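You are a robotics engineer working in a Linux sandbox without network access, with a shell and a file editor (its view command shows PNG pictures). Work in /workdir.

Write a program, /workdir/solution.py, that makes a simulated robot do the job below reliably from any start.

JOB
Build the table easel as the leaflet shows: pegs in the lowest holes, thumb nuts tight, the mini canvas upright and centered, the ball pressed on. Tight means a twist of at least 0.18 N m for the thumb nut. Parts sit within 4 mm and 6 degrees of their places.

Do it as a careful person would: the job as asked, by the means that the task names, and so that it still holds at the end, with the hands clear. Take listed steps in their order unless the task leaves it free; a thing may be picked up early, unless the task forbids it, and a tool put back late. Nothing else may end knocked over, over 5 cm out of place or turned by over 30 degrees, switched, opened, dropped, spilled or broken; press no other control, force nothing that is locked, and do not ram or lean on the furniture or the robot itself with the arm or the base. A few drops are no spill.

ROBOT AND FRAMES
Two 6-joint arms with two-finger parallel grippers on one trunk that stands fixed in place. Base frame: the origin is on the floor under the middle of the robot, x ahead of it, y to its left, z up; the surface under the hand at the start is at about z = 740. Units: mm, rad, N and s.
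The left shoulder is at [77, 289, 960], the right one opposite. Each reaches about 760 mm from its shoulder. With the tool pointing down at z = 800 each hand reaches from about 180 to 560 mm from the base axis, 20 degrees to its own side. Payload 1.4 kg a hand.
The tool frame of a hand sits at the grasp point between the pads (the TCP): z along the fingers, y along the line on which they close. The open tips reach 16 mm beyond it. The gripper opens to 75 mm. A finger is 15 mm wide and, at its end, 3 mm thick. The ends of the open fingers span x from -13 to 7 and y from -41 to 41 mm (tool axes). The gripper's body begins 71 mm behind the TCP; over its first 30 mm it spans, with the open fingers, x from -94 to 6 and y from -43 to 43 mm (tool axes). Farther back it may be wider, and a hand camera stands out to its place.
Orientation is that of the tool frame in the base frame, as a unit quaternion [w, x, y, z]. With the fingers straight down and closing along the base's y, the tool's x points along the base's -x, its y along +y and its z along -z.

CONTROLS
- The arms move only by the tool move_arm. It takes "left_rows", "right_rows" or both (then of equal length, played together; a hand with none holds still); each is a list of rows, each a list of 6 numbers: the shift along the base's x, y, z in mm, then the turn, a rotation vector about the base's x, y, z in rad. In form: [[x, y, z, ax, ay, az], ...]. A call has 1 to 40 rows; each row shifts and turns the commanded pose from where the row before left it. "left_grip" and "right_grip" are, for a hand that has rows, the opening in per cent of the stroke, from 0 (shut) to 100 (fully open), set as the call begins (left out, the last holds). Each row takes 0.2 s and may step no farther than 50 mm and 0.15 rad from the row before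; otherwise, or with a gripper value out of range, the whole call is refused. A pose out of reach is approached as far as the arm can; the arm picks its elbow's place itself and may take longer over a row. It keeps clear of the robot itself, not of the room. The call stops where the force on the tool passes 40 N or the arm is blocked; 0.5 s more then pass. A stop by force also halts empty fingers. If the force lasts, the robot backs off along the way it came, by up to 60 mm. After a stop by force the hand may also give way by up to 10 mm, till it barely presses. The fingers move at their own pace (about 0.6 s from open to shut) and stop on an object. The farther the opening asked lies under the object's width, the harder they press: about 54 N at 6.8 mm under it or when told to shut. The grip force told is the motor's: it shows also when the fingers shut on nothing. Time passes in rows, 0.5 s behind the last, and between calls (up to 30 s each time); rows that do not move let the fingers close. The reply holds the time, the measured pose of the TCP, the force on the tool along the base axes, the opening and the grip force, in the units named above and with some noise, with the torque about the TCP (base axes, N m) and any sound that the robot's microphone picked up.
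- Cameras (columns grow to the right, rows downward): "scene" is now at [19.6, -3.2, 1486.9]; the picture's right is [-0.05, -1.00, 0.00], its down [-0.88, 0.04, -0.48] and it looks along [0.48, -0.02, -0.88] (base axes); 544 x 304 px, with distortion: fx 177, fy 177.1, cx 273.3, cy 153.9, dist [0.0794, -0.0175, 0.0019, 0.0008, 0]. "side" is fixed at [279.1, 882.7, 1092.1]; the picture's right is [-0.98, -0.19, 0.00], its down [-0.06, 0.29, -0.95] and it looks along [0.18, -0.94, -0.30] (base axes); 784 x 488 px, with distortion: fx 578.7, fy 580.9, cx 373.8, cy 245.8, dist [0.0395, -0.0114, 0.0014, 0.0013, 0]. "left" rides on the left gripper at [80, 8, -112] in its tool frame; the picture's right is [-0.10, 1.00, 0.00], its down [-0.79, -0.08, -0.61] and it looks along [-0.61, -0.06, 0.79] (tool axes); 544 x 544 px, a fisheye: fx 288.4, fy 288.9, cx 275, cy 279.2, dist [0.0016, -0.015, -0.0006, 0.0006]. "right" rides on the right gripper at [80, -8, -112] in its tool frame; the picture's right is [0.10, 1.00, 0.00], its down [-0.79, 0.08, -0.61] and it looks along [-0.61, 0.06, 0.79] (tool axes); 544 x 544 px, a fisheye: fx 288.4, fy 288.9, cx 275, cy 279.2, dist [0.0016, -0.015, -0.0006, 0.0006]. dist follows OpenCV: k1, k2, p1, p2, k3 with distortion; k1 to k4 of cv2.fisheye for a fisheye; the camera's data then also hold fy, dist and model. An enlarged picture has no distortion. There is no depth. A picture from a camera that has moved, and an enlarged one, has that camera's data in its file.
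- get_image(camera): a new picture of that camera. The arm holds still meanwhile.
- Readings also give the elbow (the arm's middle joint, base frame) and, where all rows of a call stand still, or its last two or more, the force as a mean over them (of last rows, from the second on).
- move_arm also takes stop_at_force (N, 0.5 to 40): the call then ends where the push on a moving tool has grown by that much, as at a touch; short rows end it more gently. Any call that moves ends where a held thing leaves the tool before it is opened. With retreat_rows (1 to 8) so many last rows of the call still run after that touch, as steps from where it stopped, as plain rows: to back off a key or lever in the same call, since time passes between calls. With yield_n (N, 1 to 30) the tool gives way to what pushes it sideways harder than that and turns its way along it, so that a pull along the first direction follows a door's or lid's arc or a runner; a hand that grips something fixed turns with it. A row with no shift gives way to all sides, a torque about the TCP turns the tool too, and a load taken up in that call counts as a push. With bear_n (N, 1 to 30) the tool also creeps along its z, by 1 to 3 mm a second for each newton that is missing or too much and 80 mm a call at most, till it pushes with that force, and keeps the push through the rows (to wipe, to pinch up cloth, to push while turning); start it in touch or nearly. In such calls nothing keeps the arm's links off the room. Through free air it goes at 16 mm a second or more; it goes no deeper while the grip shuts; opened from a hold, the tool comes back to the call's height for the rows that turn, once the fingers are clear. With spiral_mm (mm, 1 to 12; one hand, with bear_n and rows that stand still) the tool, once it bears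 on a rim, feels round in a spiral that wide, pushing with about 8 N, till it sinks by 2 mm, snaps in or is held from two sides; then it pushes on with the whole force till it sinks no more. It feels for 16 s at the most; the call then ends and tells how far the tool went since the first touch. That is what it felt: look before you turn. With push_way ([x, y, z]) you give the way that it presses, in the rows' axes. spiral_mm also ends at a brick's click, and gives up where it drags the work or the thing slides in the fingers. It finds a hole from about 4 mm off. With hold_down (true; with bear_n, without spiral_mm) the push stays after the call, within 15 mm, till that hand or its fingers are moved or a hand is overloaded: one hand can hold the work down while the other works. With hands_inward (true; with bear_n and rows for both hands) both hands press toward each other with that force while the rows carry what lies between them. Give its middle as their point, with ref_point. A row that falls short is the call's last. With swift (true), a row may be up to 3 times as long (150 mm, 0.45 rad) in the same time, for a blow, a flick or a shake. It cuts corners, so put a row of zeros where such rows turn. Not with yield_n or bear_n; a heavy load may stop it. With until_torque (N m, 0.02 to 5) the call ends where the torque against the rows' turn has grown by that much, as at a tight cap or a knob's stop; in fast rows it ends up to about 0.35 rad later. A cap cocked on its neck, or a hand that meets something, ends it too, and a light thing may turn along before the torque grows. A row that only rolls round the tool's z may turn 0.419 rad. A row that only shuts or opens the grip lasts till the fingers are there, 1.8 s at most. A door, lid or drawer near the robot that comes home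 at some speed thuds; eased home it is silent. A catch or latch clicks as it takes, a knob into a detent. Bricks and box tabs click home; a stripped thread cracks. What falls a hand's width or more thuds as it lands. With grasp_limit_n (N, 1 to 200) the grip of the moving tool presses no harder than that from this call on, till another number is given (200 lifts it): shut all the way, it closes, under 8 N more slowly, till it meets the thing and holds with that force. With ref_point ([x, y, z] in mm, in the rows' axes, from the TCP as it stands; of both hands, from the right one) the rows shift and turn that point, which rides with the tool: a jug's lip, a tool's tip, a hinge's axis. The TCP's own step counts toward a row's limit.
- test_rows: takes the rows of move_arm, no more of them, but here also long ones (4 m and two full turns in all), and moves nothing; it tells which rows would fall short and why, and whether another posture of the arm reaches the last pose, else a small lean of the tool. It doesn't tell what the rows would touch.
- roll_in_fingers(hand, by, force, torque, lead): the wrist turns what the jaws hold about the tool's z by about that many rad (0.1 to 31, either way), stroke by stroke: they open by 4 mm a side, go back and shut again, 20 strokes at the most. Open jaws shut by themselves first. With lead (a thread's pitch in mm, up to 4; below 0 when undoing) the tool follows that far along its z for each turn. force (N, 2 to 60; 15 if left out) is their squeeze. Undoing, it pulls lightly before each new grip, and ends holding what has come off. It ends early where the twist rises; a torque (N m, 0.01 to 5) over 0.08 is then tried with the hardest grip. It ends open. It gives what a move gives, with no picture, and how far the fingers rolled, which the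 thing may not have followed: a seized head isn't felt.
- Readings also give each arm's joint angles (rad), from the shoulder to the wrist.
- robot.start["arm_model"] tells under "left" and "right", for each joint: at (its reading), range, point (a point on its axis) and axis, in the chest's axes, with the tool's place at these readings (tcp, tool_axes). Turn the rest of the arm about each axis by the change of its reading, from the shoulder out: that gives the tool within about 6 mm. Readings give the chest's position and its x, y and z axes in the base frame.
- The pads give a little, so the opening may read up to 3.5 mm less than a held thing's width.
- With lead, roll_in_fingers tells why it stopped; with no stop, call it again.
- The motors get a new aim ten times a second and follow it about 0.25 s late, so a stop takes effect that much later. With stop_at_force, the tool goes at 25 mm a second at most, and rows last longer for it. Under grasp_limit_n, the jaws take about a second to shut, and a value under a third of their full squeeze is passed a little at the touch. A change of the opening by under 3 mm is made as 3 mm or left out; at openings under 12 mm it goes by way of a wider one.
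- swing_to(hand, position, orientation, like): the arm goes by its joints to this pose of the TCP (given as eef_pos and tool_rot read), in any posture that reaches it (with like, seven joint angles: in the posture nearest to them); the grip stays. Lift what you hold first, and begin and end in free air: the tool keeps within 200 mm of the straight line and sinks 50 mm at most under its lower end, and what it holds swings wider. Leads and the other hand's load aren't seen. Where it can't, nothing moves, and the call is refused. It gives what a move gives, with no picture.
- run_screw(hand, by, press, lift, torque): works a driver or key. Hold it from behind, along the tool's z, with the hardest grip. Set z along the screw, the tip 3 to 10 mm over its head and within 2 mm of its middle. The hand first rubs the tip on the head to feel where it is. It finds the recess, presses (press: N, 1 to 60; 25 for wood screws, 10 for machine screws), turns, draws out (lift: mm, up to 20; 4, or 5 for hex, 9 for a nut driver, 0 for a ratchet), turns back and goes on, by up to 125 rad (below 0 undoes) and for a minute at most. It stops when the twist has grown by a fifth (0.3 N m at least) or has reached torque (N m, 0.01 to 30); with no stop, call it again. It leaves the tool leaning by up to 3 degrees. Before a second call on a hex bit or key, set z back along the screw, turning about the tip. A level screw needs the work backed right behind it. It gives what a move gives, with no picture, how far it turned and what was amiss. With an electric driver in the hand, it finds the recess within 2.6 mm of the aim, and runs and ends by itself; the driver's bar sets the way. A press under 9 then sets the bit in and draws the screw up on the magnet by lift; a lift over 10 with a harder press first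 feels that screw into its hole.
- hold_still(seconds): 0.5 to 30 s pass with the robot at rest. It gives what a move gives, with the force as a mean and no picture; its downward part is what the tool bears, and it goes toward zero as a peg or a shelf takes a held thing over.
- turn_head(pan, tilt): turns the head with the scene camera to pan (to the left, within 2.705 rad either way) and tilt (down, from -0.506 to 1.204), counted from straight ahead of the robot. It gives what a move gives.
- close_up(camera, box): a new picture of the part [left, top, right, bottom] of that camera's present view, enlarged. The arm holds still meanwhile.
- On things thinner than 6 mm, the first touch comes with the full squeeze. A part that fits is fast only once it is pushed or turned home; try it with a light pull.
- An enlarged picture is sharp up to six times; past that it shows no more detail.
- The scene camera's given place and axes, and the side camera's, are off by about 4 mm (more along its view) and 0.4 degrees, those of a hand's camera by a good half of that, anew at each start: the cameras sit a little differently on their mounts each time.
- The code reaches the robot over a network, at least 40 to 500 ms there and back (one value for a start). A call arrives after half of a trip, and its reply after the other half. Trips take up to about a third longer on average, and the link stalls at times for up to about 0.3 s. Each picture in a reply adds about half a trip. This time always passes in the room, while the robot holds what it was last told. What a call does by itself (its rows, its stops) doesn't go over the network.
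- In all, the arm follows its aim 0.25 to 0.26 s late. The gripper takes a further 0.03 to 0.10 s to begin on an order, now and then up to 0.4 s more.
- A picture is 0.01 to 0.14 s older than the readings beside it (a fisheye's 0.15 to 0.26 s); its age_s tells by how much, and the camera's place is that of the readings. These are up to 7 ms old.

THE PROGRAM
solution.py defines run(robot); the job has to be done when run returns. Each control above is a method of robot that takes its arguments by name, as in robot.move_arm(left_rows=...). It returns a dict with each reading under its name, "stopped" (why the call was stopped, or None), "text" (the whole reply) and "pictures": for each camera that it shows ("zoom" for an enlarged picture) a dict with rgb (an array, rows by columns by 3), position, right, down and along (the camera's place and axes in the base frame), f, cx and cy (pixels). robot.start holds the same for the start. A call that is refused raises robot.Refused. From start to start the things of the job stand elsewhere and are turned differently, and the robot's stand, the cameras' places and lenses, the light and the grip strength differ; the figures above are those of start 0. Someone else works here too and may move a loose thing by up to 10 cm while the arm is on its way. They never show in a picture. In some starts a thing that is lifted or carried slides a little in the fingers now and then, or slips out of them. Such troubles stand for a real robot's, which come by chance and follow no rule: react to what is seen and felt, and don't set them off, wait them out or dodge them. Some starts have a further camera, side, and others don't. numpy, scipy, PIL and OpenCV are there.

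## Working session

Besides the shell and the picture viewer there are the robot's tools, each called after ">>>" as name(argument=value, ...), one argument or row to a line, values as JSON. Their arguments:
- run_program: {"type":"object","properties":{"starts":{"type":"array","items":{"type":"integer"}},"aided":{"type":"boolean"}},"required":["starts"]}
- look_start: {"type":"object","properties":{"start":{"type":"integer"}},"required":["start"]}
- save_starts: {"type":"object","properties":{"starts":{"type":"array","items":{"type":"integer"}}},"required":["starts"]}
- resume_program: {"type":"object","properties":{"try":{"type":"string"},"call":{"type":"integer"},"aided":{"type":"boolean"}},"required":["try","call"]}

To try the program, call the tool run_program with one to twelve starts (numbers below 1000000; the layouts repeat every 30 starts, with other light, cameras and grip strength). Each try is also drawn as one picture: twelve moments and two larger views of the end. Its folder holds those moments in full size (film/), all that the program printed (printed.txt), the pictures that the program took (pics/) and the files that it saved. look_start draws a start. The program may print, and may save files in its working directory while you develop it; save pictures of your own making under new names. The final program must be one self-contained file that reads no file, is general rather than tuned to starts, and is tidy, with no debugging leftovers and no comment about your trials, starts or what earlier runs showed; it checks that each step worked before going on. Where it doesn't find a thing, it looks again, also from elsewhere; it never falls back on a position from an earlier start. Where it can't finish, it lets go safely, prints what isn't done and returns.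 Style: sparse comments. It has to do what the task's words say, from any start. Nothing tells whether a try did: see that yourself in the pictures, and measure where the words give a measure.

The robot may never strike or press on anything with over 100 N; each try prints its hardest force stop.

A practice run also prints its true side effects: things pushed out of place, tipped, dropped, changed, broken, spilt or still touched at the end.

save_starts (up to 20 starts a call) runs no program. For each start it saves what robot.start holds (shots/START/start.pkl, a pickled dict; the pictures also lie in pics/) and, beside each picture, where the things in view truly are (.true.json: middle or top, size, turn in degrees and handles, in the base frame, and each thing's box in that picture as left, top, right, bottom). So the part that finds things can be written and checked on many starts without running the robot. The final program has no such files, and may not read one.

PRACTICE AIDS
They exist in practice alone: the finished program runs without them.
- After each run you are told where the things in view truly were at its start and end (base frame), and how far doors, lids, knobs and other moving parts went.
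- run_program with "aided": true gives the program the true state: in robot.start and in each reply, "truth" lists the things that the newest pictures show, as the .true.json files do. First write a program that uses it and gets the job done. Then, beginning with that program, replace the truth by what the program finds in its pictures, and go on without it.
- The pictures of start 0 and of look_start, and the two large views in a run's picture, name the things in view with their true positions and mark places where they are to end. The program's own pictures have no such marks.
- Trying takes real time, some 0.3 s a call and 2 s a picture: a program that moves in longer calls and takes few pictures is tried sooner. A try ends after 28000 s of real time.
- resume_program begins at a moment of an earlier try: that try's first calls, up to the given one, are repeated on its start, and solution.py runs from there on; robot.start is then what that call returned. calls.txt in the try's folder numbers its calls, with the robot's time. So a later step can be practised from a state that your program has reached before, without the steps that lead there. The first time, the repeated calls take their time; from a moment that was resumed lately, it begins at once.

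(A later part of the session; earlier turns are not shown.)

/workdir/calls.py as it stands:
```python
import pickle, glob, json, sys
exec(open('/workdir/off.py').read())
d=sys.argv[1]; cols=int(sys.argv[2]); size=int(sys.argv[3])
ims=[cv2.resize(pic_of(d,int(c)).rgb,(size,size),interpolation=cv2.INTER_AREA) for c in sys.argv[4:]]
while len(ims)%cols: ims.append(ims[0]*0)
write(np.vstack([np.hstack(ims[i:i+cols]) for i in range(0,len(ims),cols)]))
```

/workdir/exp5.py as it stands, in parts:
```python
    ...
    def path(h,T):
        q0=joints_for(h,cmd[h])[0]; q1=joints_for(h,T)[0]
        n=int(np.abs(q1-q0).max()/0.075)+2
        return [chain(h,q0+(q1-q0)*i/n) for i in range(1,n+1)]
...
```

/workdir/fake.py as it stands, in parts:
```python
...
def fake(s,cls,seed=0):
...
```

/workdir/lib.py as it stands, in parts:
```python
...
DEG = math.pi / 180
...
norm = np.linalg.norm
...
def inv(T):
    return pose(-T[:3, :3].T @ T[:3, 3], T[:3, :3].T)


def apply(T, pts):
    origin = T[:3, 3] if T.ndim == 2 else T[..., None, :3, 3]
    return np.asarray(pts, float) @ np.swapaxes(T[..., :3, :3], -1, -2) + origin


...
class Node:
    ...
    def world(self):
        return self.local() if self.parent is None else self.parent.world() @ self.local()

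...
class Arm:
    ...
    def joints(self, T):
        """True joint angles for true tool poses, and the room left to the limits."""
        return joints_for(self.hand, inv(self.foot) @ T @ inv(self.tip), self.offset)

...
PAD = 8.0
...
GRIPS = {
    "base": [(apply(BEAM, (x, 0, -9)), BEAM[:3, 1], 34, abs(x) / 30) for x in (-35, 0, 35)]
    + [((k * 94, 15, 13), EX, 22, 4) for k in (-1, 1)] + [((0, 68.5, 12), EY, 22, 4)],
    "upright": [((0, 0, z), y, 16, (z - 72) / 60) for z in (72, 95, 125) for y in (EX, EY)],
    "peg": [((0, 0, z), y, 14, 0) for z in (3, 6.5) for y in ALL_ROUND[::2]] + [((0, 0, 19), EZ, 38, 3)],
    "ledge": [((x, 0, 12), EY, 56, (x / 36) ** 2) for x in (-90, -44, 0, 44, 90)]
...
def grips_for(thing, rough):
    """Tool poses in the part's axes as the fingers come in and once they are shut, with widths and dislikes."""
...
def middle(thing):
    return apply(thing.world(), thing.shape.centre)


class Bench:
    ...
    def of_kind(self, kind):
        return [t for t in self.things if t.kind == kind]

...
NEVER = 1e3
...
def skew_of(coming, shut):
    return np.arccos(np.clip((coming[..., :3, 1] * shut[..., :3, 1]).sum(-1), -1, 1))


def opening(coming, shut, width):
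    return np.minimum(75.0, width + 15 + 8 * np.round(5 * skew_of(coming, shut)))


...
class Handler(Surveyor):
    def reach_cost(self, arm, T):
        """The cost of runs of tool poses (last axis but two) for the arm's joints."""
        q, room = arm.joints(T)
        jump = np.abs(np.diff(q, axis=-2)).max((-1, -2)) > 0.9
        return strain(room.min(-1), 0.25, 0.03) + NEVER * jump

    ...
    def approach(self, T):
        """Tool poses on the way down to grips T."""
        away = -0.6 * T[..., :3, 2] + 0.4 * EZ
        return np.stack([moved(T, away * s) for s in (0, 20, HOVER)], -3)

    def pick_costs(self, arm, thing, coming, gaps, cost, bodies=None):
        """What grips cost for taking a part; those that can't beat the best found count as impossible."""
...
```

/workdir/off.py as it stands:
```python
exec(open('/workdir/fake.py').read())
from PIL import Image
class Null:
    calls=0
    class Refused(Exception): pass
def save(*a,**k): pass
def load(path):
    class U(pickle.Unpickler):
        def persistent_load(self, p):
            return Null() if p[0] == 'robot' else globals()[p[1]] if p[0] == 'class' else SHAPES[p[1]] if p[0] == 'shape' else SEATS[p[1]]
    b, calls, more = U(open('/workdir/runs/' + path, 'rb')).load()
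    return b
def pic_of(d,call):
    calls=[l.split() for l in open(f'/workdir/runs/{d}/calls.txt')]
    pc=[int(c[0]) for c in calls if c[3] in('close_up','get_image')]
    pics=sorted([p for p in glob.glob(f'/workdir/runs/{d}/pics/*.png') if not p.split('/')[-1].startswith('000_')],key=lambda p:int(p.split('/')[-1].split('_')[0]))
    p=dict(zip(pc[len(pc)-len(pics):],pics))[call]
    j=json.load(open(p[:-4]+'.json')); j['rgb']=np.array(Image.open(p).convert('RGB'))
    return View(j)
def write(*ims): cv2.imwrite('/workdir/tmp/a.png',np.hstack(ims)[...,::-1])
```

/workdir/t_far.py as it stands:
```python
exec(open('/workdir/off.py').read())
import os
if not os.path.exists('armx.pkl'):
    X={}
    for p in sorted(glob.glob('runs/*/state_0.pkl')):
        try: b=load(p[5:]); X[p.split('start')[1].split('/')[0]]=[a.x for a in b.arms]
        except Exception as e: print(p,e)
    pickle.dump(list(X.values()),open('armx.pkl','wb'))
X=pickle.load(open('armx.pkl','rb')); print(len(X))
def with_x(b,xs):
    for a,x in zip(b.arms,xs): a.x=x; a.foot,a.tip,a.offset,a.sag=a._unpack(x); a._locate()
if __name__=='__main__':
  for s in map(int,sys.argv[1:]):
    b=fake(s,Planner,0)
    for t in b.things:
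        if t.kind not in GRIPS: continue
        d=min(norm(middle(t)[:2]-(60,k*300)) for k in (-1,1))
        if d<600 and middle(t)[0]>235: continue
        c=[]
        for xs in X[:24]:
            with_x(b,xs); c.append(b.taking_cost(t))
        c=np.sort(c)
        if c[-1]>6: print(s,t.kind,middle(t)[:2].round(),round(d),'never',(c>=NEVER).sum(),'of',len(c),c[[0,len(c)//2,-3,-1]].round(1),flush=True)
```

```bash
cd /workdir; cat src/m_site.py; cat src/e_parts.py
```

```text
# ---------------------------------------------------------------- choosing where the easel is built

STAGING = 2.0
YARD = Shape(GREY).box((-125, 125), (-107, 107), (0, 60)).done()


def built_before(seat, T):
    """Stand-ins for the easel on a base at T as it is when the seat's turn comes."""
    return [Node(T, shape=SHAPES["base"])] + [Node(T @ BEAM @ s.poses[0], shape=SHAPES[s.kind])
                                              for s in SEATS[:SEATS.index(seat)]]


class Planner(Fastener):
    def menu(self, seat):
        """Runs of tool poses (base's axes) that seat a part clear of the easel, their openings, and costs by arm."""
        thing, on_table = self.of_kind(seat.kind)[-seat.side], shift(0, 0, TABLE)
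        coming, shut, width, dislike = grips_for(thing, seat.kind == "canvas")
        taking = np.array([self.pick_costs(a, thing, coming, opening(coming, shut, width), dislike) for a in self.arms])
        if seat.kind != "canvas":
            taking = np.minimum(taking, dislike + STAGING)
        runs, grip, which = seat.runs(shut, width)
        runs, gaps, cost = BEAM @ runs, np.minimum(75, width[grip] + 10), np.full((2, len(runs)), NEVER)
        for row, values in zip(cost, taking):
            np.minimum.at(row, which, values[:, None] + 0 * which)
        keep = np.flatnonzero((cost.min(0) < NEVER) & (runs[:, 0, 2, 2] < 0.3))
        keep = keep[np.argsort(cost.min(0)[keep] + self.rng.uniform(0, 2, len(keep)))[:600]]
        for gap in np.unique(gaps[keep]):
            k = keep[gaps[keep] == gap]
            clear = hand_gaps((on_table @ runs[k]).reshape(-1, 4, 4), gap, built_before(seat, on_table), 5)
            cost[:, k] += strain(clear.reshape(len(k), -1).min(1), 7, 1)
        keep = keep[cost.min(0)[keep] < NEVER][:220]
        return runs[keep], gaps[keep], cost[:, keep]

    def movables(self):
        return [t for t in self.things if t.kind in GRIPS and t.kind not in ("base", "canvas") and t.parent is None]

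    def far_parts(self, bodies, cost):
        """The far parts that cost more than that to take from among the bodies."""
        return [t for t in self.movables() if self.distance(middle(t)) > 560 and self.taking_cost(t, bodies) > cost]

    def clear(self, area):
        for thing in self.movables():
            if part_gaps(thing.kind, thing.world()[None], [area], False)[0] < 0:
                self.clear_away(thing)

    def hemmed_in(self, thing):
        """Whether the easel, once it has grown, would keep the hands from a part."""
        seat = [s for s in SEATS if s.kind == thing.kind][-1]
        later = self.taking_cost(thing, [t for t in self.things if t.kind != "base"] + built_before(seat, self.site))
        return later > 8 and later > self.taking_cost(thing) + 4

    def sites(self):
        """Poses of the base from which every part can be seated, and their costs."""
        grid = [(x, y, a) for x in np.arange(self.edge + 100, 560, 20) for y in np.arange(-200, 241, 25)
                for a in np.arange(24) * 15 * DEG]
        T = np.array([shift(x, y, TABLE) @ turn(EZ, a) for x, y, a in grid] + [self.base().world()])
        T = T[apply(T, CLOUDS["base"])[..., 0].min(1) > self.edge + 3]
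        fixed = [t for t in self.things if t.kind in ("holder", "block", "canvas")] + self.fixtures
        cost = strain(part_gaps("base", T, fixed + [self.lane()], False), 40, 10)
        for thing in self.far_parts(self.things, 12):
            inward = unit(min((self.shoulders() - middle(thing)) * (1, 1, 0), key=norm))
            track = [Node(moved(thing.world(), s * inward), shape=thing.shape) for s in (50, 100, 150)]
            cost += np.minimum(8, strain(part_gaps("base", T, track, False), 40, 10))
        for thing in self.movables():
            own = apply(np.linalg.inv(T), apply(thing.world(), CLOUDS[thing.kind][::3]))
            cost += 1.2 * (np.abs(own[..., :2]) < YARD.high[:2]).all(2).any(1)
        menus = {seat: self.menu(seat) for seat in SEATS}
        for seat in sorted(SEATS, key=lambda s: len(menus[s][0])):
            T, cost = T[cost < NEVER], cost[cost < NEVER]
            runs, _, extra = menus[seat]
            for k in batches(len(T), 100):
                ends = T[k, None, None] @ runs[:, [0, -1]]
                by_arm = [self.reach_cost(a, ends) + e for a, e in zip(self.arms, extra)]
                cost[k] += np.min(by_arm, (0, 2), initial=NEVER)
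        best = np.argsort(cost)[:40]
        T, cost = T[best], cost[best]
        for i in np.flatnonzero(cost < NEVER):
            for seat, (runs, gaps, extra) in menus.items():
                free, hindered = [], []
                for arm, e in zip(self.arms, extra):
                    plain = self.reach_cost(arm, T[i] @ runs) + e
                    k = np.argsort(plain)[:12]
                    poses = (T[i] @ runs[k]).reshape(-1, 4, 4)
                    limbs = Space(arm, None, built_before(seat, T[i]) + fixed, 0).limbs(arm.joints(poses)[0]) + 4
                    clear = np.minimum(limbs, hand_gaps(poses, gaps[k].max(), fixed + [PLATFORM], NEVER))
                    free.append(plain.min())
                    hindered.append((plain[k] + strain(clear.reshape(len(k), -1).min(1), 20, 4)).min())
                cost[i] += min(hindered) - min(free)
        return T[cost < NEVER], cost[cost < NEVER]

    def carry(self, thing, plan):
        if plan is None:
            raise Trouble(f"the {thing.kind} can't be moved")
        self.pick(thing, plan)
        self.put_down(plan.arm, plan.goal)

    def bring_near(self):
        """Drags in the parts that are too far away to be gripped, and tells whether there were any."""
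        for count in range(6):
            plans = [(self.drag_plan(t), t) for t in self.far_parts([self.base()], 22)]
            plan, thing = min(plans, key=lambda p: p[0].cost, default=(None, None))
            if not plans or plan.cost >= NEVER:
                break
            self.drag(thing, plan)
            self.survey()
        return count > 0

    def clear_away(self, thing):
        spots, crowding = self.spots(thing)
        near = norm(apply(spots, [thing.shape.centre])[:, 0, :2] - self.site[:2, 3], axis=1)
        cost = crowding + np.maximum(0, 260 - near) / 50
        best = np.argsort(cost)[:60]
        self.carry(thing, self.transfer_plan(thing, spots[best], cost[best]))

    def make_site(self):
        """Clears the place chosen for the easel, sets the base down there and leaves every part within reach."""
        if self.site is None:
            T, cost = self.sites()
            if not len(T):
                raise Trouble("there is no place to build the easel")
            self.site = T[np.argmin(cost - 1.5 * np.isclose(T, self.base().world()).all((1, 2)))]
            self.reserved = [Node(self.site, shape=YARD), self.lane()]
            log("SITE", self.site[:3, 3], yaw_of(self.site) / DEG, cost.min())
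        self.clear(self.reserved[0])
        self.free_parts()
        self.move_base()
        self.bring_near()
        self.free_parts()

    def free_parts(self):
        for thing in self.movables():
            if self.hemmed_in(thing):
                log("HEMMED", thing.kind)
                self.clear_away(thing)

    def move_base(self):
        base = self.base()
        for _ in range(4):
            d = gap_between(base.world(), self.site)
            if norm(d[:2]) < 14 and abs(d[5]) < 6 * DEG:
                return
            plan = self.transfer_plan(base, self.site[None], np.zeros(1))
            log("BASE", plan and (plan.arm.hand, plan.cost))
            if plan is None or plan.cost > 12:
                spots = np.array([moved(self.site @ turn(EZ, a * 20 * DEG), (x, y, 0)) for a in range(18)
                                  for x in (0, 40) for y in (-60, 0, 60)])
                spots = spots[apply(spots, CLOUDS["base"])[..., 0].min(1) > self.edge]
                cost = strain(part_gaps("base", spots, [t for t in self.things if t is not base], False), 25, 8)
                halfway = self.transfer_plan(base, spots, cost + np.abs(gap_between(spots, self.site)[:, 5]))
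                log("HALFWAY", halfway and (halfway.arm.hand, halfway.cost))
                plan = halfway if plan is None or halfway and halfway.cost + 5 < plan.cost else plan
            self.carry(base, plan)
            self.look_at(plan.arm, base, 10)
        raise Trouble("the base can't be brought to its place")


# ---------------------------------------------------------------- the kit and the gripper

TABLE = 740.0
BEAM = shift(0, -22.67, 45) @ turn(EX, -10 * DEG)
SOCKET_X, SOCKET_DEPTH = 65.0, 24.0
LEDGE_HOLES, CLAMP_HOLE = 13.7, 13.0
BALL_RINGS = (-50.3, -25, 0, 30, 60, 88)


def eased_box(xs, ys, zs, c=0.8):
    corners = np.array([(x, y, z) for x in xs for y in ys for z in zs], float)
    return [p - np.sign(p - corners.mean(0)) * c * (1 - e) for p in corners for e in np.eye(3)]


def kit_shapes():
    base = Shape(WOOD).box((-105, 105), (-17, 17), (-30, 0), T=BEAM).slot(11.25, 6.25, BEAM)
    base.solid(eased_box((-83.3, 83.3), (57.7, 79.4), (5.5, 18.5)), smooth=0.5)
    ledge = Shape(WOOD).box((-110, 110), (-0.8, 28), (0, 20)).box((-110, 110), (-28, -0.8), (0, 12))
    ledge.box((-110, 110), (-28, -22), (12, 19.6)).slot(11.9, 6.85, shift(0, LEDGE_HOLES, 20))
    rail = Shape(WOOD).box((-85, 85), (-14.5, 14.5), (0, 16)).slot(11.85, 6.7, shift(0, 0, 16))
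    clamp = Shape(WOOD).box((-25, 25), (-29, 29), (7, 27)).slot(11.7, 6.6, shift(0, CLAMP_HOLE, 27))
    clamp.slot(11.7, 6.6, shift(0, CLAMP_HOLE, 7) @ turn(EX, math.pi))
    upright = Shape(WOOD).bar([(6.5, 6.5, 0), (8, 8, 3.1), (8, 8, 145), (6.8, 6.8, 148.4)], smooth=0.8)
    upright.lathe([(2.8, 148.4), (2.8, 176)], n=12, tint=STEEL)
    holder = Shape(BLUE).box((-110, 110), (-10, 10), (0, 6), seen=False)
    for k in (-1, 1):
        base.solid(eased_box((k * 83.3, k * 105), (-87.4, 87.4), (3.8, 20.6)), smooth=0.5)
        base.slot(8.25, 8.25, BEAM @ shift(k * SOCKET_X))
        ledge.slot(8.8, 8.8, shift(k * SOCKET_X, LEDGE_HOLES, 20))
        rail.slot(3.7, 3.7, shift(k * SOCKET_X, 0, 16))
        clamp.box((-25, 25), (k * 23.2, k * 29), (0, 7))
        holder.box((-110, 110), (k * 10, k * 35), (0, 30))
        for z in (42, 62, 82):
            upright.bore(3, shift(0, k * 8, z) @ turn(EX, -k * math.pi / 2))
    mast = Shape(BROWN).bar([(8.1, 3.5, 0), (11, 6, 7), (11, 6, 245.8), (9.4, 4.4, 247.5)], smooth=0.8)
    mast.lathe([(3.9, 247.5), (3.9, 256)], n=16)
    peg = Shape(RED).lathe([(7, 0), (7, 13.2)]).lathe([(2.75, 13.2), (2.75, 35), (1.7, 38)], n=16)
    nut = Shape(BRASS).lathe([(12.7, 4.2), (12.7, 13.3), (12, 14)], n=24, smooth=0.8)
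    nut.lathe([(7.7, 0), (7.7, 4.2)]).bore(3.2, shift(0, 0, 14))
    ball = Shape(RED).lathe([(13 * math.cos(a), 10 + 13 * math.sin(a)) for a in np.radians(BALL_RINGS)], n=24)
    ball.bore(4, turn(EX, math.pi))
    canvas = Shape(WHITE).box((-100, 100), (-8.9, 8.9), (0, 150)).box((-68.5, 68.5), (9, 9.05), (31.5, 118.5))
    for k, tint in ((-1, BLUE), (1, WOOD)):
        canvas.box((-100, 100), (k * 8.9, k * 9), (0, 150), tint=tint, seen=False)
        canvas.seam((-100, -6, 75 + k * 75), (100, -6, 75 + k * 75), k * EZ)
        canvas.seam((k * 100, -6, 0), (k * 100, -6, 150), k * EX)
        for z in (33, 117):
            canvas.seam((k * 100, -6, z), (k * 100, 8.9, z), k * EX)
    block = Shape(BLUE).box((-40, 40), (-20, 20), (0, 30))
    shapes = dict(base=base, upright=upright, peg=peg, ledge=ledge, rail=rail, nut=nut, mast=mast, canvas=canvas,
                  clamp=clamp, ball=ball, holder=holder, block=block)
    return {name: s.done() for name, s in shapes.items()}


def finger_shape(gap, sides=(-1, 1), end=3):
    sections = [(15.95, -6, 0.3, 3.3), (-8.9, -25.4, 0.4, 7.55), (-41.5, -57.6, 3.4, 21.3), (-57, -98, 3.4, 24)]
    s = Shape(BLACK)
    for k in sides:
        for i in range(end):
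            s.solid([(x, k * (gap / 2 + y), z) for z, rear, inner, outer in sections[i:i + 2]
                     for x in (rear, 5.7) for y in (inner, outer)], smooth=-1, seen=i < 2)
    return s.done()


def hand_cloud():
    """Balls that cover the gripper: centres, their shift per mm of opening, and radii."""
    body = Shape(BLACK).box((-90, 2), (-40, 40), (-83, -62)).box((-87, -77), (-7, 7), (-105, -83))
    body.lathe([(25, -185), (25, -83)], T=shift(-44)).box((-20, 80), (-5, 5), (-123, -121))
    body.box((79, 95), (-14, 14), (-126, -108))
    pieces = [(body.done().cloud(14), 0, 7)]
    for k in (-1, 1):
        whole = finger_shape(0, [k]).cloud(12)
        pieces += [(finger_shape(0, [k], 1).cloud(6), k, 0), (whole[whole[:, 2] < -12], k, 1.5)]
    return (np.vstack([p for p, _, _ in pieces]), np.concatenate([np.full(len(p), k / 2) for p, k, _ in pieces]),
            np.concatenate([np.full(len(p), float(r)) for p, _, r in pieces]))


SHAPES = kit_shapes()
CLOUDS = {name: s.cloud(max(7.0, s.radius / 9)) for name, s in SHAPES.items()}
HAND_BODY = Shape(BLACK).box((-98, 7), (-45, 45), (-90, -57)).lathe([(31, -230), (31, -90)], n=8, T=shift(-44)).done()
HAND_POINTS, HAND_SLIDE, HAND_RADII = hand_cloud()
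```

```bash
cd /workdir; python calls.py 063_start158 3 420 76 78 85 86 87 90; cat > tmp/t.py <<'E'
exec(open('/workdir/off.py').read())
b=load('063_start158/state_t81.pkl')
print('edge',b.edge)
for a in b.arms: print(a.hand,a.q,a.T[:3],a.force,a.gap)
for t in b.of_kind('peg'): print(t.world()[:3])
g=b.failed_grips[-1]; print(g[:3])
t=min(b.of_kind('peg'),key=lambda t:middle(t)[0]); print((inv(t.world())@g)[:3])
E
python tmp/t.py
```

```text
edge 190.5
left [ 0.95  0.68  1.93  0.73  1.14 -0.39] [[ -0.26   0.87  -0.42 191.76]
 [  0.97   0.24  -0.1   40.29]
 [  0.02  -0.43  -0.9  765.68]] [-0.61  1.01  5.62] 45.2
right [-0.7   0.01  1.5   1.37  1.57 -0.02] [[  -0.75    0.62    0.22  267.51]
 [   0.6     0.78   -0.17 -487.56]
 [  -0.27    0.     -0.96 1061.43]] [ 1.13 -0.55  0.21] 74.9
[[   0.04    0.      1.    377.98]
 [  -1.      0.      0.04 -276.24]
 [  -0.     -1.      0.    747.04]]
[[  0.97  -0.    -0.25 189.79]
 [  0.25   0.     0.97  35.18]
 [ -0.    -1.     0.   747.04]]
[[ -0.27   0.88  -0.39 197.69]
 [  0.96   0.25  -0.11  39.51]
 [  0.    -0.41  -0.91 761.9 ]]
[[ -0.02   0.91  -0.41   8.75]
 [  0.     0.41   0.91 -14.86]
 [  1.     0.02  -0.01   2.17]]
```

View /workdir/tmp/a.png

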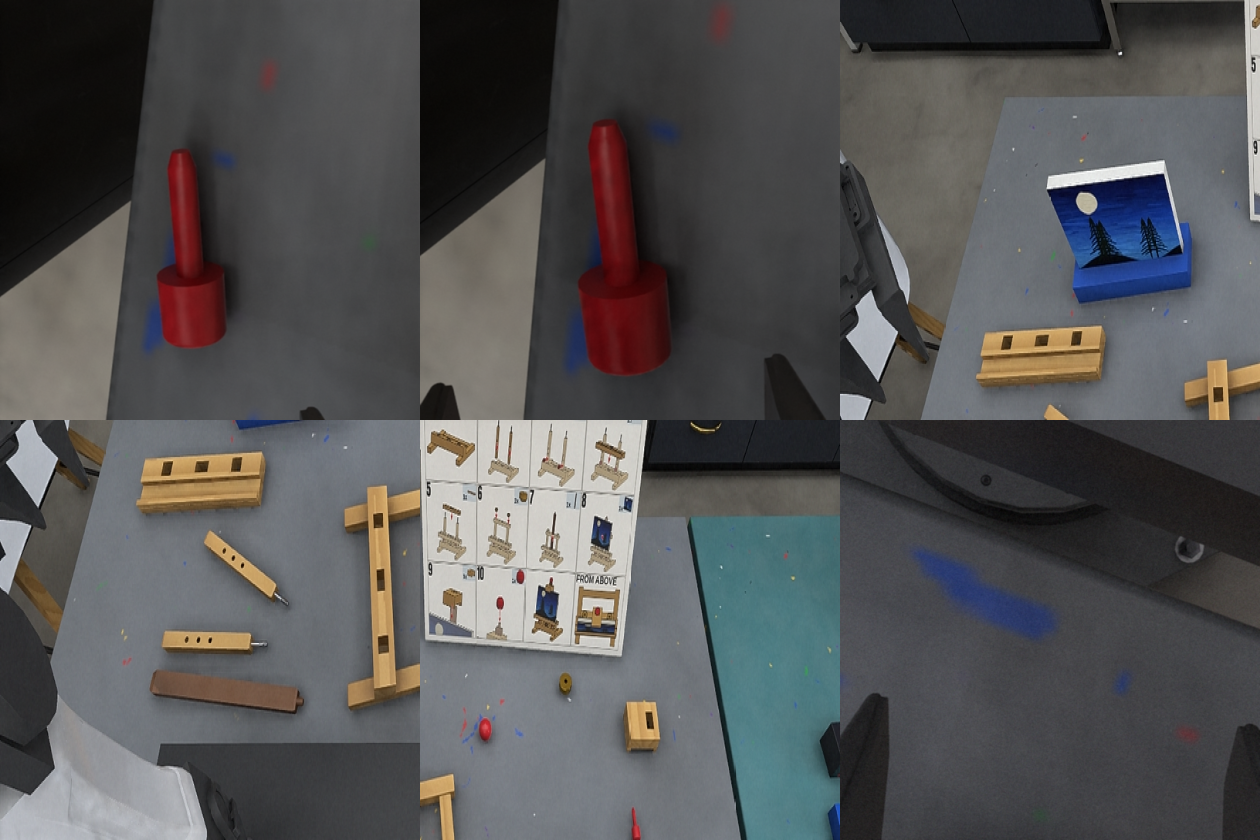

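```bash
cd /workdir; grep -B3 -e "fingers missed" -e "don't get down" runs/0[4-6]*/log.txt | grep -e "at grip" -e shut -e TROUBLE | cut -c6-170; echo; grep -c "^shut" runs/0[4-6]*/log.txt | awk -F: '{s+=$2} END {print s}'; cat fake.py
```

```text
061_start118/log.txt-at grip [ 1.86 -0.05  2.37  0.48  0.01  0.21] None [-2.97  4.58  1.76]
061_start118/log.txt-shut 12.1 50 [-1.48  1.81  3.16]
061_start118/log.txt:TROUBLE the fingers missed the clamp 
062_start118/log.txt-at grip [-0.7   0.63  1.83 -0.14 -0.16 -0.04] None [-7.56 -3.24  1.43]
062_start118/log.txt-shut 4.1 14 [2.13 1.09 1.04]
062_start118/log.txt:TROUBLE the fingers missed the peg 
062_start118/log.txt-at grip [ 6.32  2.99 21.41  0.94 -2.46 -0.29] stopped in row 5 (right hand): the force on the tool changed by as much as was asked; the commande
062_start118/log.txt:TROUBLE the fingers don't get down to the peg 
062_start118/log.txt-at grip [ 4.13  1.19 16.14  0.76 -2.02 -0.02] stopped in row 5 (right hand): the force on the tool changed by as much as was asked; the commande
062_start118/log.txt:TROUBLE the fingers don't get down to the peg 
062_start118/log.txt-at grip [ 9.56  2.77 23.81  1.36 -3.31 -0.38] stopped in row 6 (right hand): the force on the tool changed by as much as was asked; the commande
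062_start118/log.txt:TROUBLE the fingers don't get down to the peg 
062_start118/log.txt-at grip [21.25  9.99 46.93  2.96 -6.98 -0.03] stopped in row 6 (right hand): the force on the tool changed by as much as was asked; the commande
062_start118/log.txt:TROUBLE the fingers don't get down to the peg 
062_start118/log.txt-at grip [ 8.67  2.53 21.48  1.07 -3.21 -0.34] stopped in row 6 (right hand): the force on the tool changed by as much as was asked; the commande
062_start118/log.txt:TROUBLE the fingers don't get down to the peg 
062_start140/log.txt-at grip [-0.98  1.41  1.53  0.02  0.19 -0.03] None [-5.1  -3.01  1.33]
062_start140/log.txt-shut 39.2 34 [ 0.29 -2.28  4.24]
062_start140/log.txt:TROUBLE the fingers missed the base 
062_start140/log.txt-at grip [-0.15 -1.39  0.35  0.13 -0.08 -0.13] None [-5.73 -3.31  0.92]
062_start140/log.txt-shut 39.5 34 [-2.31 -3.91  5.97]
062_start140/log.txt:TROUBLE the fingers missed the base 
062_start141/log.txt-at grip [0.27 0.65 3.75 0.25 0.13 0.14] stopped in row 6 (right hand): the force on the tool changed by as much as was asked; the commanded pose
062_start141/log.txt-shut 0.0 14 [ 1.72 -0.23  4.79]
062_start141/log.txt:TROUBLE the fingers missed the peg 
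063_start118/log.txt-at grip [ 1.03 -0.4   0.33 -0.07 -0.13 -0.46] None [-8.18 -3.88  2.25]
063_start118/log.txt-shut 4.1 14 [2.56 1.44 0.79]
063_start118/log.txt:TROUBLE the fingers missed the peg 
063_start118/log.txt-at grip [-14.52 -11.52 -43.14  -1.83   4.31   0.05] stopped in row 5 (right hand): the force on the tool passed its limit at 95 N (the readings 
063_start118/log.txt:TROUBLE the fingers don't get down to the peg 
063_start118/log.txt-at grip [-12.89  -9.83 -51.66  -0.82   4.2    5.56] stopped in row 6 (right hand): the force on the tool passed its limit at 99 N (the readings 
063_start118/log.txt:TROUBLE the fingers don't get down to the peg 
063_start158/log.txt-at grip [ 1.7  -0.1   3.31  0.22 -0.13 -0.49] None [2.46 0.46 9.54]
063_start158/log.txt-shut 0.0 14 [2.18 0.22 7.08]
063_start158/log.txt:TROUBLE the fingers missed the peg 

912
exec(open('/workdir/lib.py').read())
import pickle,glob,json,sys,time
_src=open('/workdir/dev_head.py').read(); exec(_src[_src.index('NAMES='):_src.index('def aided')])
np.set_printoptions(precision=2,suppress=True,linewidth=200)
def layout(s):
    out={}
    for k in range(s%30,150,30):
        for p in glob.glob(f'/workdir/shots/{k}/pics/*.true.json'):
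            for t in json.load(open(p))['things']:
                if t['name'] in NAMES and not any(o['name']==t['name'] and norm(np.subtract(o['centre'],t['centre']))<8 for o in out.values()): out[len(out)]=t
    out=list(out.values())
    if not any(t['name']=='canvas holder' for t in out):
        c=[t for t in out if t['name']=='mini canvas'][0]; out.append(dict(name='canvas holder',centre=[*c['centre'][:2],755],yaw=c['yaw'],tilt=0,size=[220,70,30]))
    return out
VERB=[False]
def save(*a,**k): pass
def log(*a):
    if VERB[0]: print(*a)
def show(*a): pass
class FakeRobot:
    class Refused(Exception): pass
    def __init__(self,s):
        self.start=pickle.load(open(f'/workdir/shots/{s}/start.pkl','rb')); self.r={k:v for k,v in self.start.items() if k!='pictures'}; self.r['stopped']=None; self.r['text']=''
        self.T={h:from_reading(self.start[h+'_eef_pos'],self.start[h+'_tool_rot']) for h in SIDE}; self.t=0
    def move_arm(self,**kw):
        for h in SIDE:
            for row in kw.get(h+'_rows',[]): self.T[h]=stepped(self.T[h],np.array(row)); self.t+=.2
            if h+'_grip' in kw: self.r[h+'_finger_gap']=kw[h+'_grip']*.75
            q=Rotation.from_matrix(self.T[h][:3,:3]).as_quat(); self.r[h+"_joint angles"]=np.insert(joints_for(h,self.T[h])[0],2,0); self.r[h+'_eef_pos']=self.T[h][:3,3]; self.r[h+'_tool_rot']=[q[3],*q[:3]]
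        self.t+=.8
        return dict(self.r)
def fake(s,cls,seed=0):
    b=cls(FakeRobot(s)); rng=np.random.default_rng(seed*100+s)
    b.things=[new_thing(NAMES[t['name']],truth_pose(t),1,1) for t in layout(s)]
    x=b.of_kind('block')[0].T[0,3]+340; b.edge=x-435
    b.fixtures=[Node(np.eye(4),shape=Shape(WHITE).solid([(x+40+a,y,z) for y in (-400,300) for a,z in ((0,740),(150,1010),(250,740))]).done())]
    b.ends=[-470,700]
    for a in b.arms:
        a.x=np.clip(rng.normal(size=24),-1.6,1.6)*(seed>0); a.foot,a.tip,a.offset,a.sag=a._unpack(a.x); a._locate(); a.follow([PARKED+a.offset])
    return b
```

```bash
cd /workdir; cat > t_small.py <<'E'
exec(open('/workdir/t_far.py').read().split("if __name__")[0])
for s in map(int,sys.argv[1:]):
    b=fake(s if os.path.exists(f'shots/{s}') else s+60,Planner,0)
    for t in b.things:
        if t.kind not in GRIPS or t.kind=='canvas': continue
        d=min(norm(middle(t)[:2]-(60,k*300)) for k in (-1,1))
        if d<560 and middle(t)[0]>260: continue
        out=[]
        for xs in X[:8]:
            with_x(b,xs)
            coming,shut,width,dis=grips_for(t,True)
            c=np.array([b.pick_costs(a,t,coming,opening(coming,shut,width),dis) for a in b.arms]); a,i=np.unravel_index(c.argmin(),c.shape)
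            if c.min()>=NEVER: out.append('-'); continue
            G=t.world()@coming[i]; sk=skew_of(coming[i],shut[i])/DEG
            pts=np.array([g[0] for g in GRIPS[t.kind] if g[2]==width[i]],float); own=apply(inv(shut[i]),pts); back=own[norm(own[:,:2],axis=1).argmin(),2]-PAD
            room=b.arms[a].joints(G)[1]
            if sk>1 or back>5 or c.min()>6: out.append(f"{c.min():.0f}w{width[i]}{'L' if abs(G[2,1])>.1 else 'T'}{sk:.0f}b{back:.0f}")
        if out: print(s,t.kind,middle(t)[:2].round(),round(d),*out,flush=True)
E
ls shots | tr '\n' ' '; (python t_small.py $(seq 0 14) > tmp/s1.txt 2>&1 &  python t_small.py $(seq 15 29) > tmp/s2.txt 2>&1; wait); cat tmp/s1.txt tmp/s2.txt
```

```text
0 1 10 100 101 102 103 104 105 106 107 108 109 11 12 120 121 122 123 124 125 126 127 128 129 13 130 131 132 133 134 135 136 137 138 139 14 15 16 17 18 19 2 20 21 22 23 24 25 26 27 28 29 3 4 43 5 6 60 61 62 63 64 65 66 67 68 69 7 70 71 72 73 74 75 76 77 78 8 9 90 91 92 93 94 95 96 97 98 99 27
1 clamp [723.  56.] 706 - 25w50T22b0 11w50T22b-0 25w50T22b0 - 24w50T22b0 8w50T22b0 -
1 ball [ 729. -206.] 676 7w26L12b8
6 nut [684. -13.] 687 8w26L12b7
8 peg [188.  57.] 275 7w38T0b5 7w38T0b5 7w38T0b5 7w38T0b5 7w38T0b5 7w38T0b5 7w38T0b5 7w38T0b5
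9 peg [ 618. -171.] 573 2w14T0b5 2w14T0b5 2w14T0b6 2w14T0b5 2w14T0b5 2w14T0b5 2w14T0b5 2w14T0b5
10 peg [ 605. -144.] 567 2w14T0b6 2w14T0b6 2w14T0b6 2w14T0b6 2w14T0b6 2w14T0b5 2w14T0b6 2w14T0b5
12 peg [556.  23.] 568 2w14T0b6 2w14T0b6 2w14T0b6 2w14T0b6 2w14T0b6 2w14T0b6 2w14T0b5 2w14T0b6
13 peg [ 685. -170.] 638 6w14T0b7 5w14T0b7 8w14T22b7 6w38T0b7 6w38T0b7 4w14T0b7 4w14T0b7 4w14T0b7
27
16 peg [ 681. -245.] 623 5w38T0b6 5w38T0b6 6w38T0b7 5w38T0b6 5w38T0b6 5w38T0b6 5w38T0b6 5w38T0b6
21 peg [ 199. -226.] 157 9w14L24b8 9w14L24b8 9w14L24b8 9w14L24b8 9w14L24b8 9w14L24b8 9w14L24b8 9w14L24b8
22 nut [693. -57.] 678 9w26L12b7
22 ball [713.  85.] 687 8w26L12b8 -
23 peg [ 602. -103.] 577 2w14T0b5 2w14T0b5 2w14T0b6 2w14T0b5 2w14T0b5 2w14T0b5 2w14T0b5 2w14T0b5
23 peg [ 696. -157.] 652 7w38T0b7 7w38T0b7 11w38T22b7 7w38T0b7 9w38T0b7 6w38T0b7 6w38T0b7 6w38T0b7
24 peg [703. -92.] 676 10w38T22b7 10w38T22b7 - 10w38T22b7 10w38T22b7 10w38T22b7 10w38T22b7 10w38T0b7
24 peg [569.  -5.] 588 2w14T0b6 2w14T0b6 2w14T0b6 2w14T0b6 2w14T0b6 2w14T0b5 2w14T0b5 2w14T0b5
24 ledge [725. 152.] 681 - - - - - - - -
25 ball [652. -44.] 645 5w26L12b7
26 rail [574. -10.] 590 2w29T0b6 2w29T0b6 2w29T0b6 2w29T0b6 2w29T0b6 2w29T0b6 2w29T0b5 3w29T0b6
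27 peg [ 647. -245.] 590 2w14T0b6 2w14T0b6 3w14T0b7 2w14T0b7 2w14T0b7 2w14T0b6 2w14T0b6 2w14T0b6
28 peg [ 671. -166.] 626 5w38T0b7 5w38T0b7 6w38T0b7 5w38T0b7 6w38T0b7 5w38T0b6 5w38T0b7 5w38T0b6
28 peg [697. -34.] 690 11w14T22b7 10w14T22b7 - - - 8w14T22b7 9w14T22b7 8w14T22b7
```

```bash
cd /workdir; cat > tmp/t.py <<'E'
exec(open('/workdir/t_far.py').read().split("if __name__")[0])
for s in (8,21):
    b=fake(s,Planner,0); with_x(b,X[0])
    t=min(b.of_kind('peg'),key=lambda t:middle(t)[0]); print(s,middle(t),t.world()[:3,2],b.edge)
    print([(o.kind,middle(o).round()) for o in b.things if norm(middle(o)-middle(t))<200])
    coming,shut,width,dis=grips_for(t,True); G=t.world()@coming; sk=(skew_of(coming,shut)/DEG).round(); L=np.abs(G[:,2,1])>.1
    for w in (14,38):
      for k,l in ((0,0),(12,1),(24,1),(22,0)):
        m=(width==w)&(sk==k)&(L==l)
        if not m.any(): continue
        for a in b.arms:
            c=b.pick_costs(a,t,coming[m],opening(coming[m],shut[m],width[m]),dis[m]); r=b.reach_cost(a,b.approach(G[m]))
            i=c.argmin(); print('  ',w,k,l,a.hand,'reachable',(r<NEVER).sum(),'best',c.min().round(1),G[m][i,:3,2] if c.min()<NEVER else '')
E
python tmp/t.py; grep -h -A7 -m1 "^HEMMED peg\|^DIRECT peg" runs/0*_start{21,141,81,51,111}/log.txt 2>/dev/null | cut -c1-150 | head -50
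```

```text
27
8 [188.  57. 747.] [-0.26  0.97 -0.  ] 165.0
[('base', array([336., 140., 766.])), ('peg', array([188.,  57., 747.])), ('ledge', array([347., -32., 750.]))]
   14 0 0 left reachable 28 best 1000.0 
   14 0 0 right reachable 26 best 1000.0 
   14 12 1 left reachable 34 best 1000.0 
   14 12 1 right reachable 31 best 1000.0 
   14 24 1 left reachable 4 best 8.9 [-0.39 -0.11 -0.91]
   14 24 1 right reachable 4 best 1000.0 
   14 22 0 left reachable 54 best 1000.0 
   14 22 0 right reachable 60 best 1000.0 
   38 0 0 left reachable 22 best 7.3 [-0.37 -0.1  -0.92]
   38 0 0 right reachable 18 best 7.3 [-0.37 -0.1  -0.92]
   38 12 1 left reachable 12 best 21.9 [-0.18  0.17 -0.97]
   38 12 1 right reachable 9 best 21.9 [-0.18  0.17 -0.97]
   38 22 0 left reachable 39 best 22.5 [-0.13  0.02 -0.99]
   38 22 0 right reachable 36 best 22.5 [-0.13  0.02 -0.99]
21 [ 199. -226.  747.] [ 0.09 -1.   -0.  ] 165.0
[('peg', array([ 199., -226.,  747.])), ('peg', array([ 338., -139.,  747.])), ('clamp', array([ 302., -283.,  753.])), ('block', array([ 260., -150.,  755.]))]
   14 0 0 left reachable 16 best 1000.0 
   14 0 0 right reachable 37 best 1000.0 
   14 12 1 left reachable 12 best 1000.0 
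   14 12 1 right reachable 48 best 1000.0 
   14 24 1 left reachable 0 best 1000.0 
   14 24 1 right reachable 6 best 8.6 [-0.41 -0.04 -0.91]
   14 22 0 left reachable 32 best 1000.0 
   14 22 0 right reachable 51 best 1000.0 
   38 0 0 left reachable 0 best 1000.0 
   38 0 0 right reachable 8 best 19.1 [-0.13 -0.01 -0.99]
   38 12 1 left reachable 6 best 24.2 [-0.11 -0.22 -0.97]
   38 12 1 right reachable 6 best 23.8 [-0.11 -0.22 -0.97]
   38 22 0 left reachable 10 best 1000.0 
   38 22 0 right reachable 17 best 8.8 [-0.23 -0.12 -0.97]
DIRECT peg right 2.52 [[0.0, 1.0, 0.0, -0.0], [0.0, -0.0, 1.0, -10.96], [1.0, 0.0, -0.0, 3.0]]
look peg 0.93 [1.41 0.61 1.39] [-0.13  0.    1.09 -0.    1.44 -0.  ] [-0.06 -0.01 -0.16 -0.   -0.02 -0.  ]
look peg 0.93 [1.41] [ 0.32 -0.   -0.65  0.   -0.2   0.  ] [ 0.22 -0.1  -0.03 -0.   -0.01 -0.  ]
at grip [-0.11 -0.2   0.73  0.04 -0.11 -0.04] None [-0.11  0.07  1.55]
shut 12.5 14 [-0.46 -0.29  0.84]
hold peg 0.91 [ 0.33  0.61 -0.3   2.42 -0.27 -0.24] 12.5
line up [1.32]
hold peg 0.95 [ 0.32  0.18 -0.08 -0.16 -0.16 -0.25] 12.5
```

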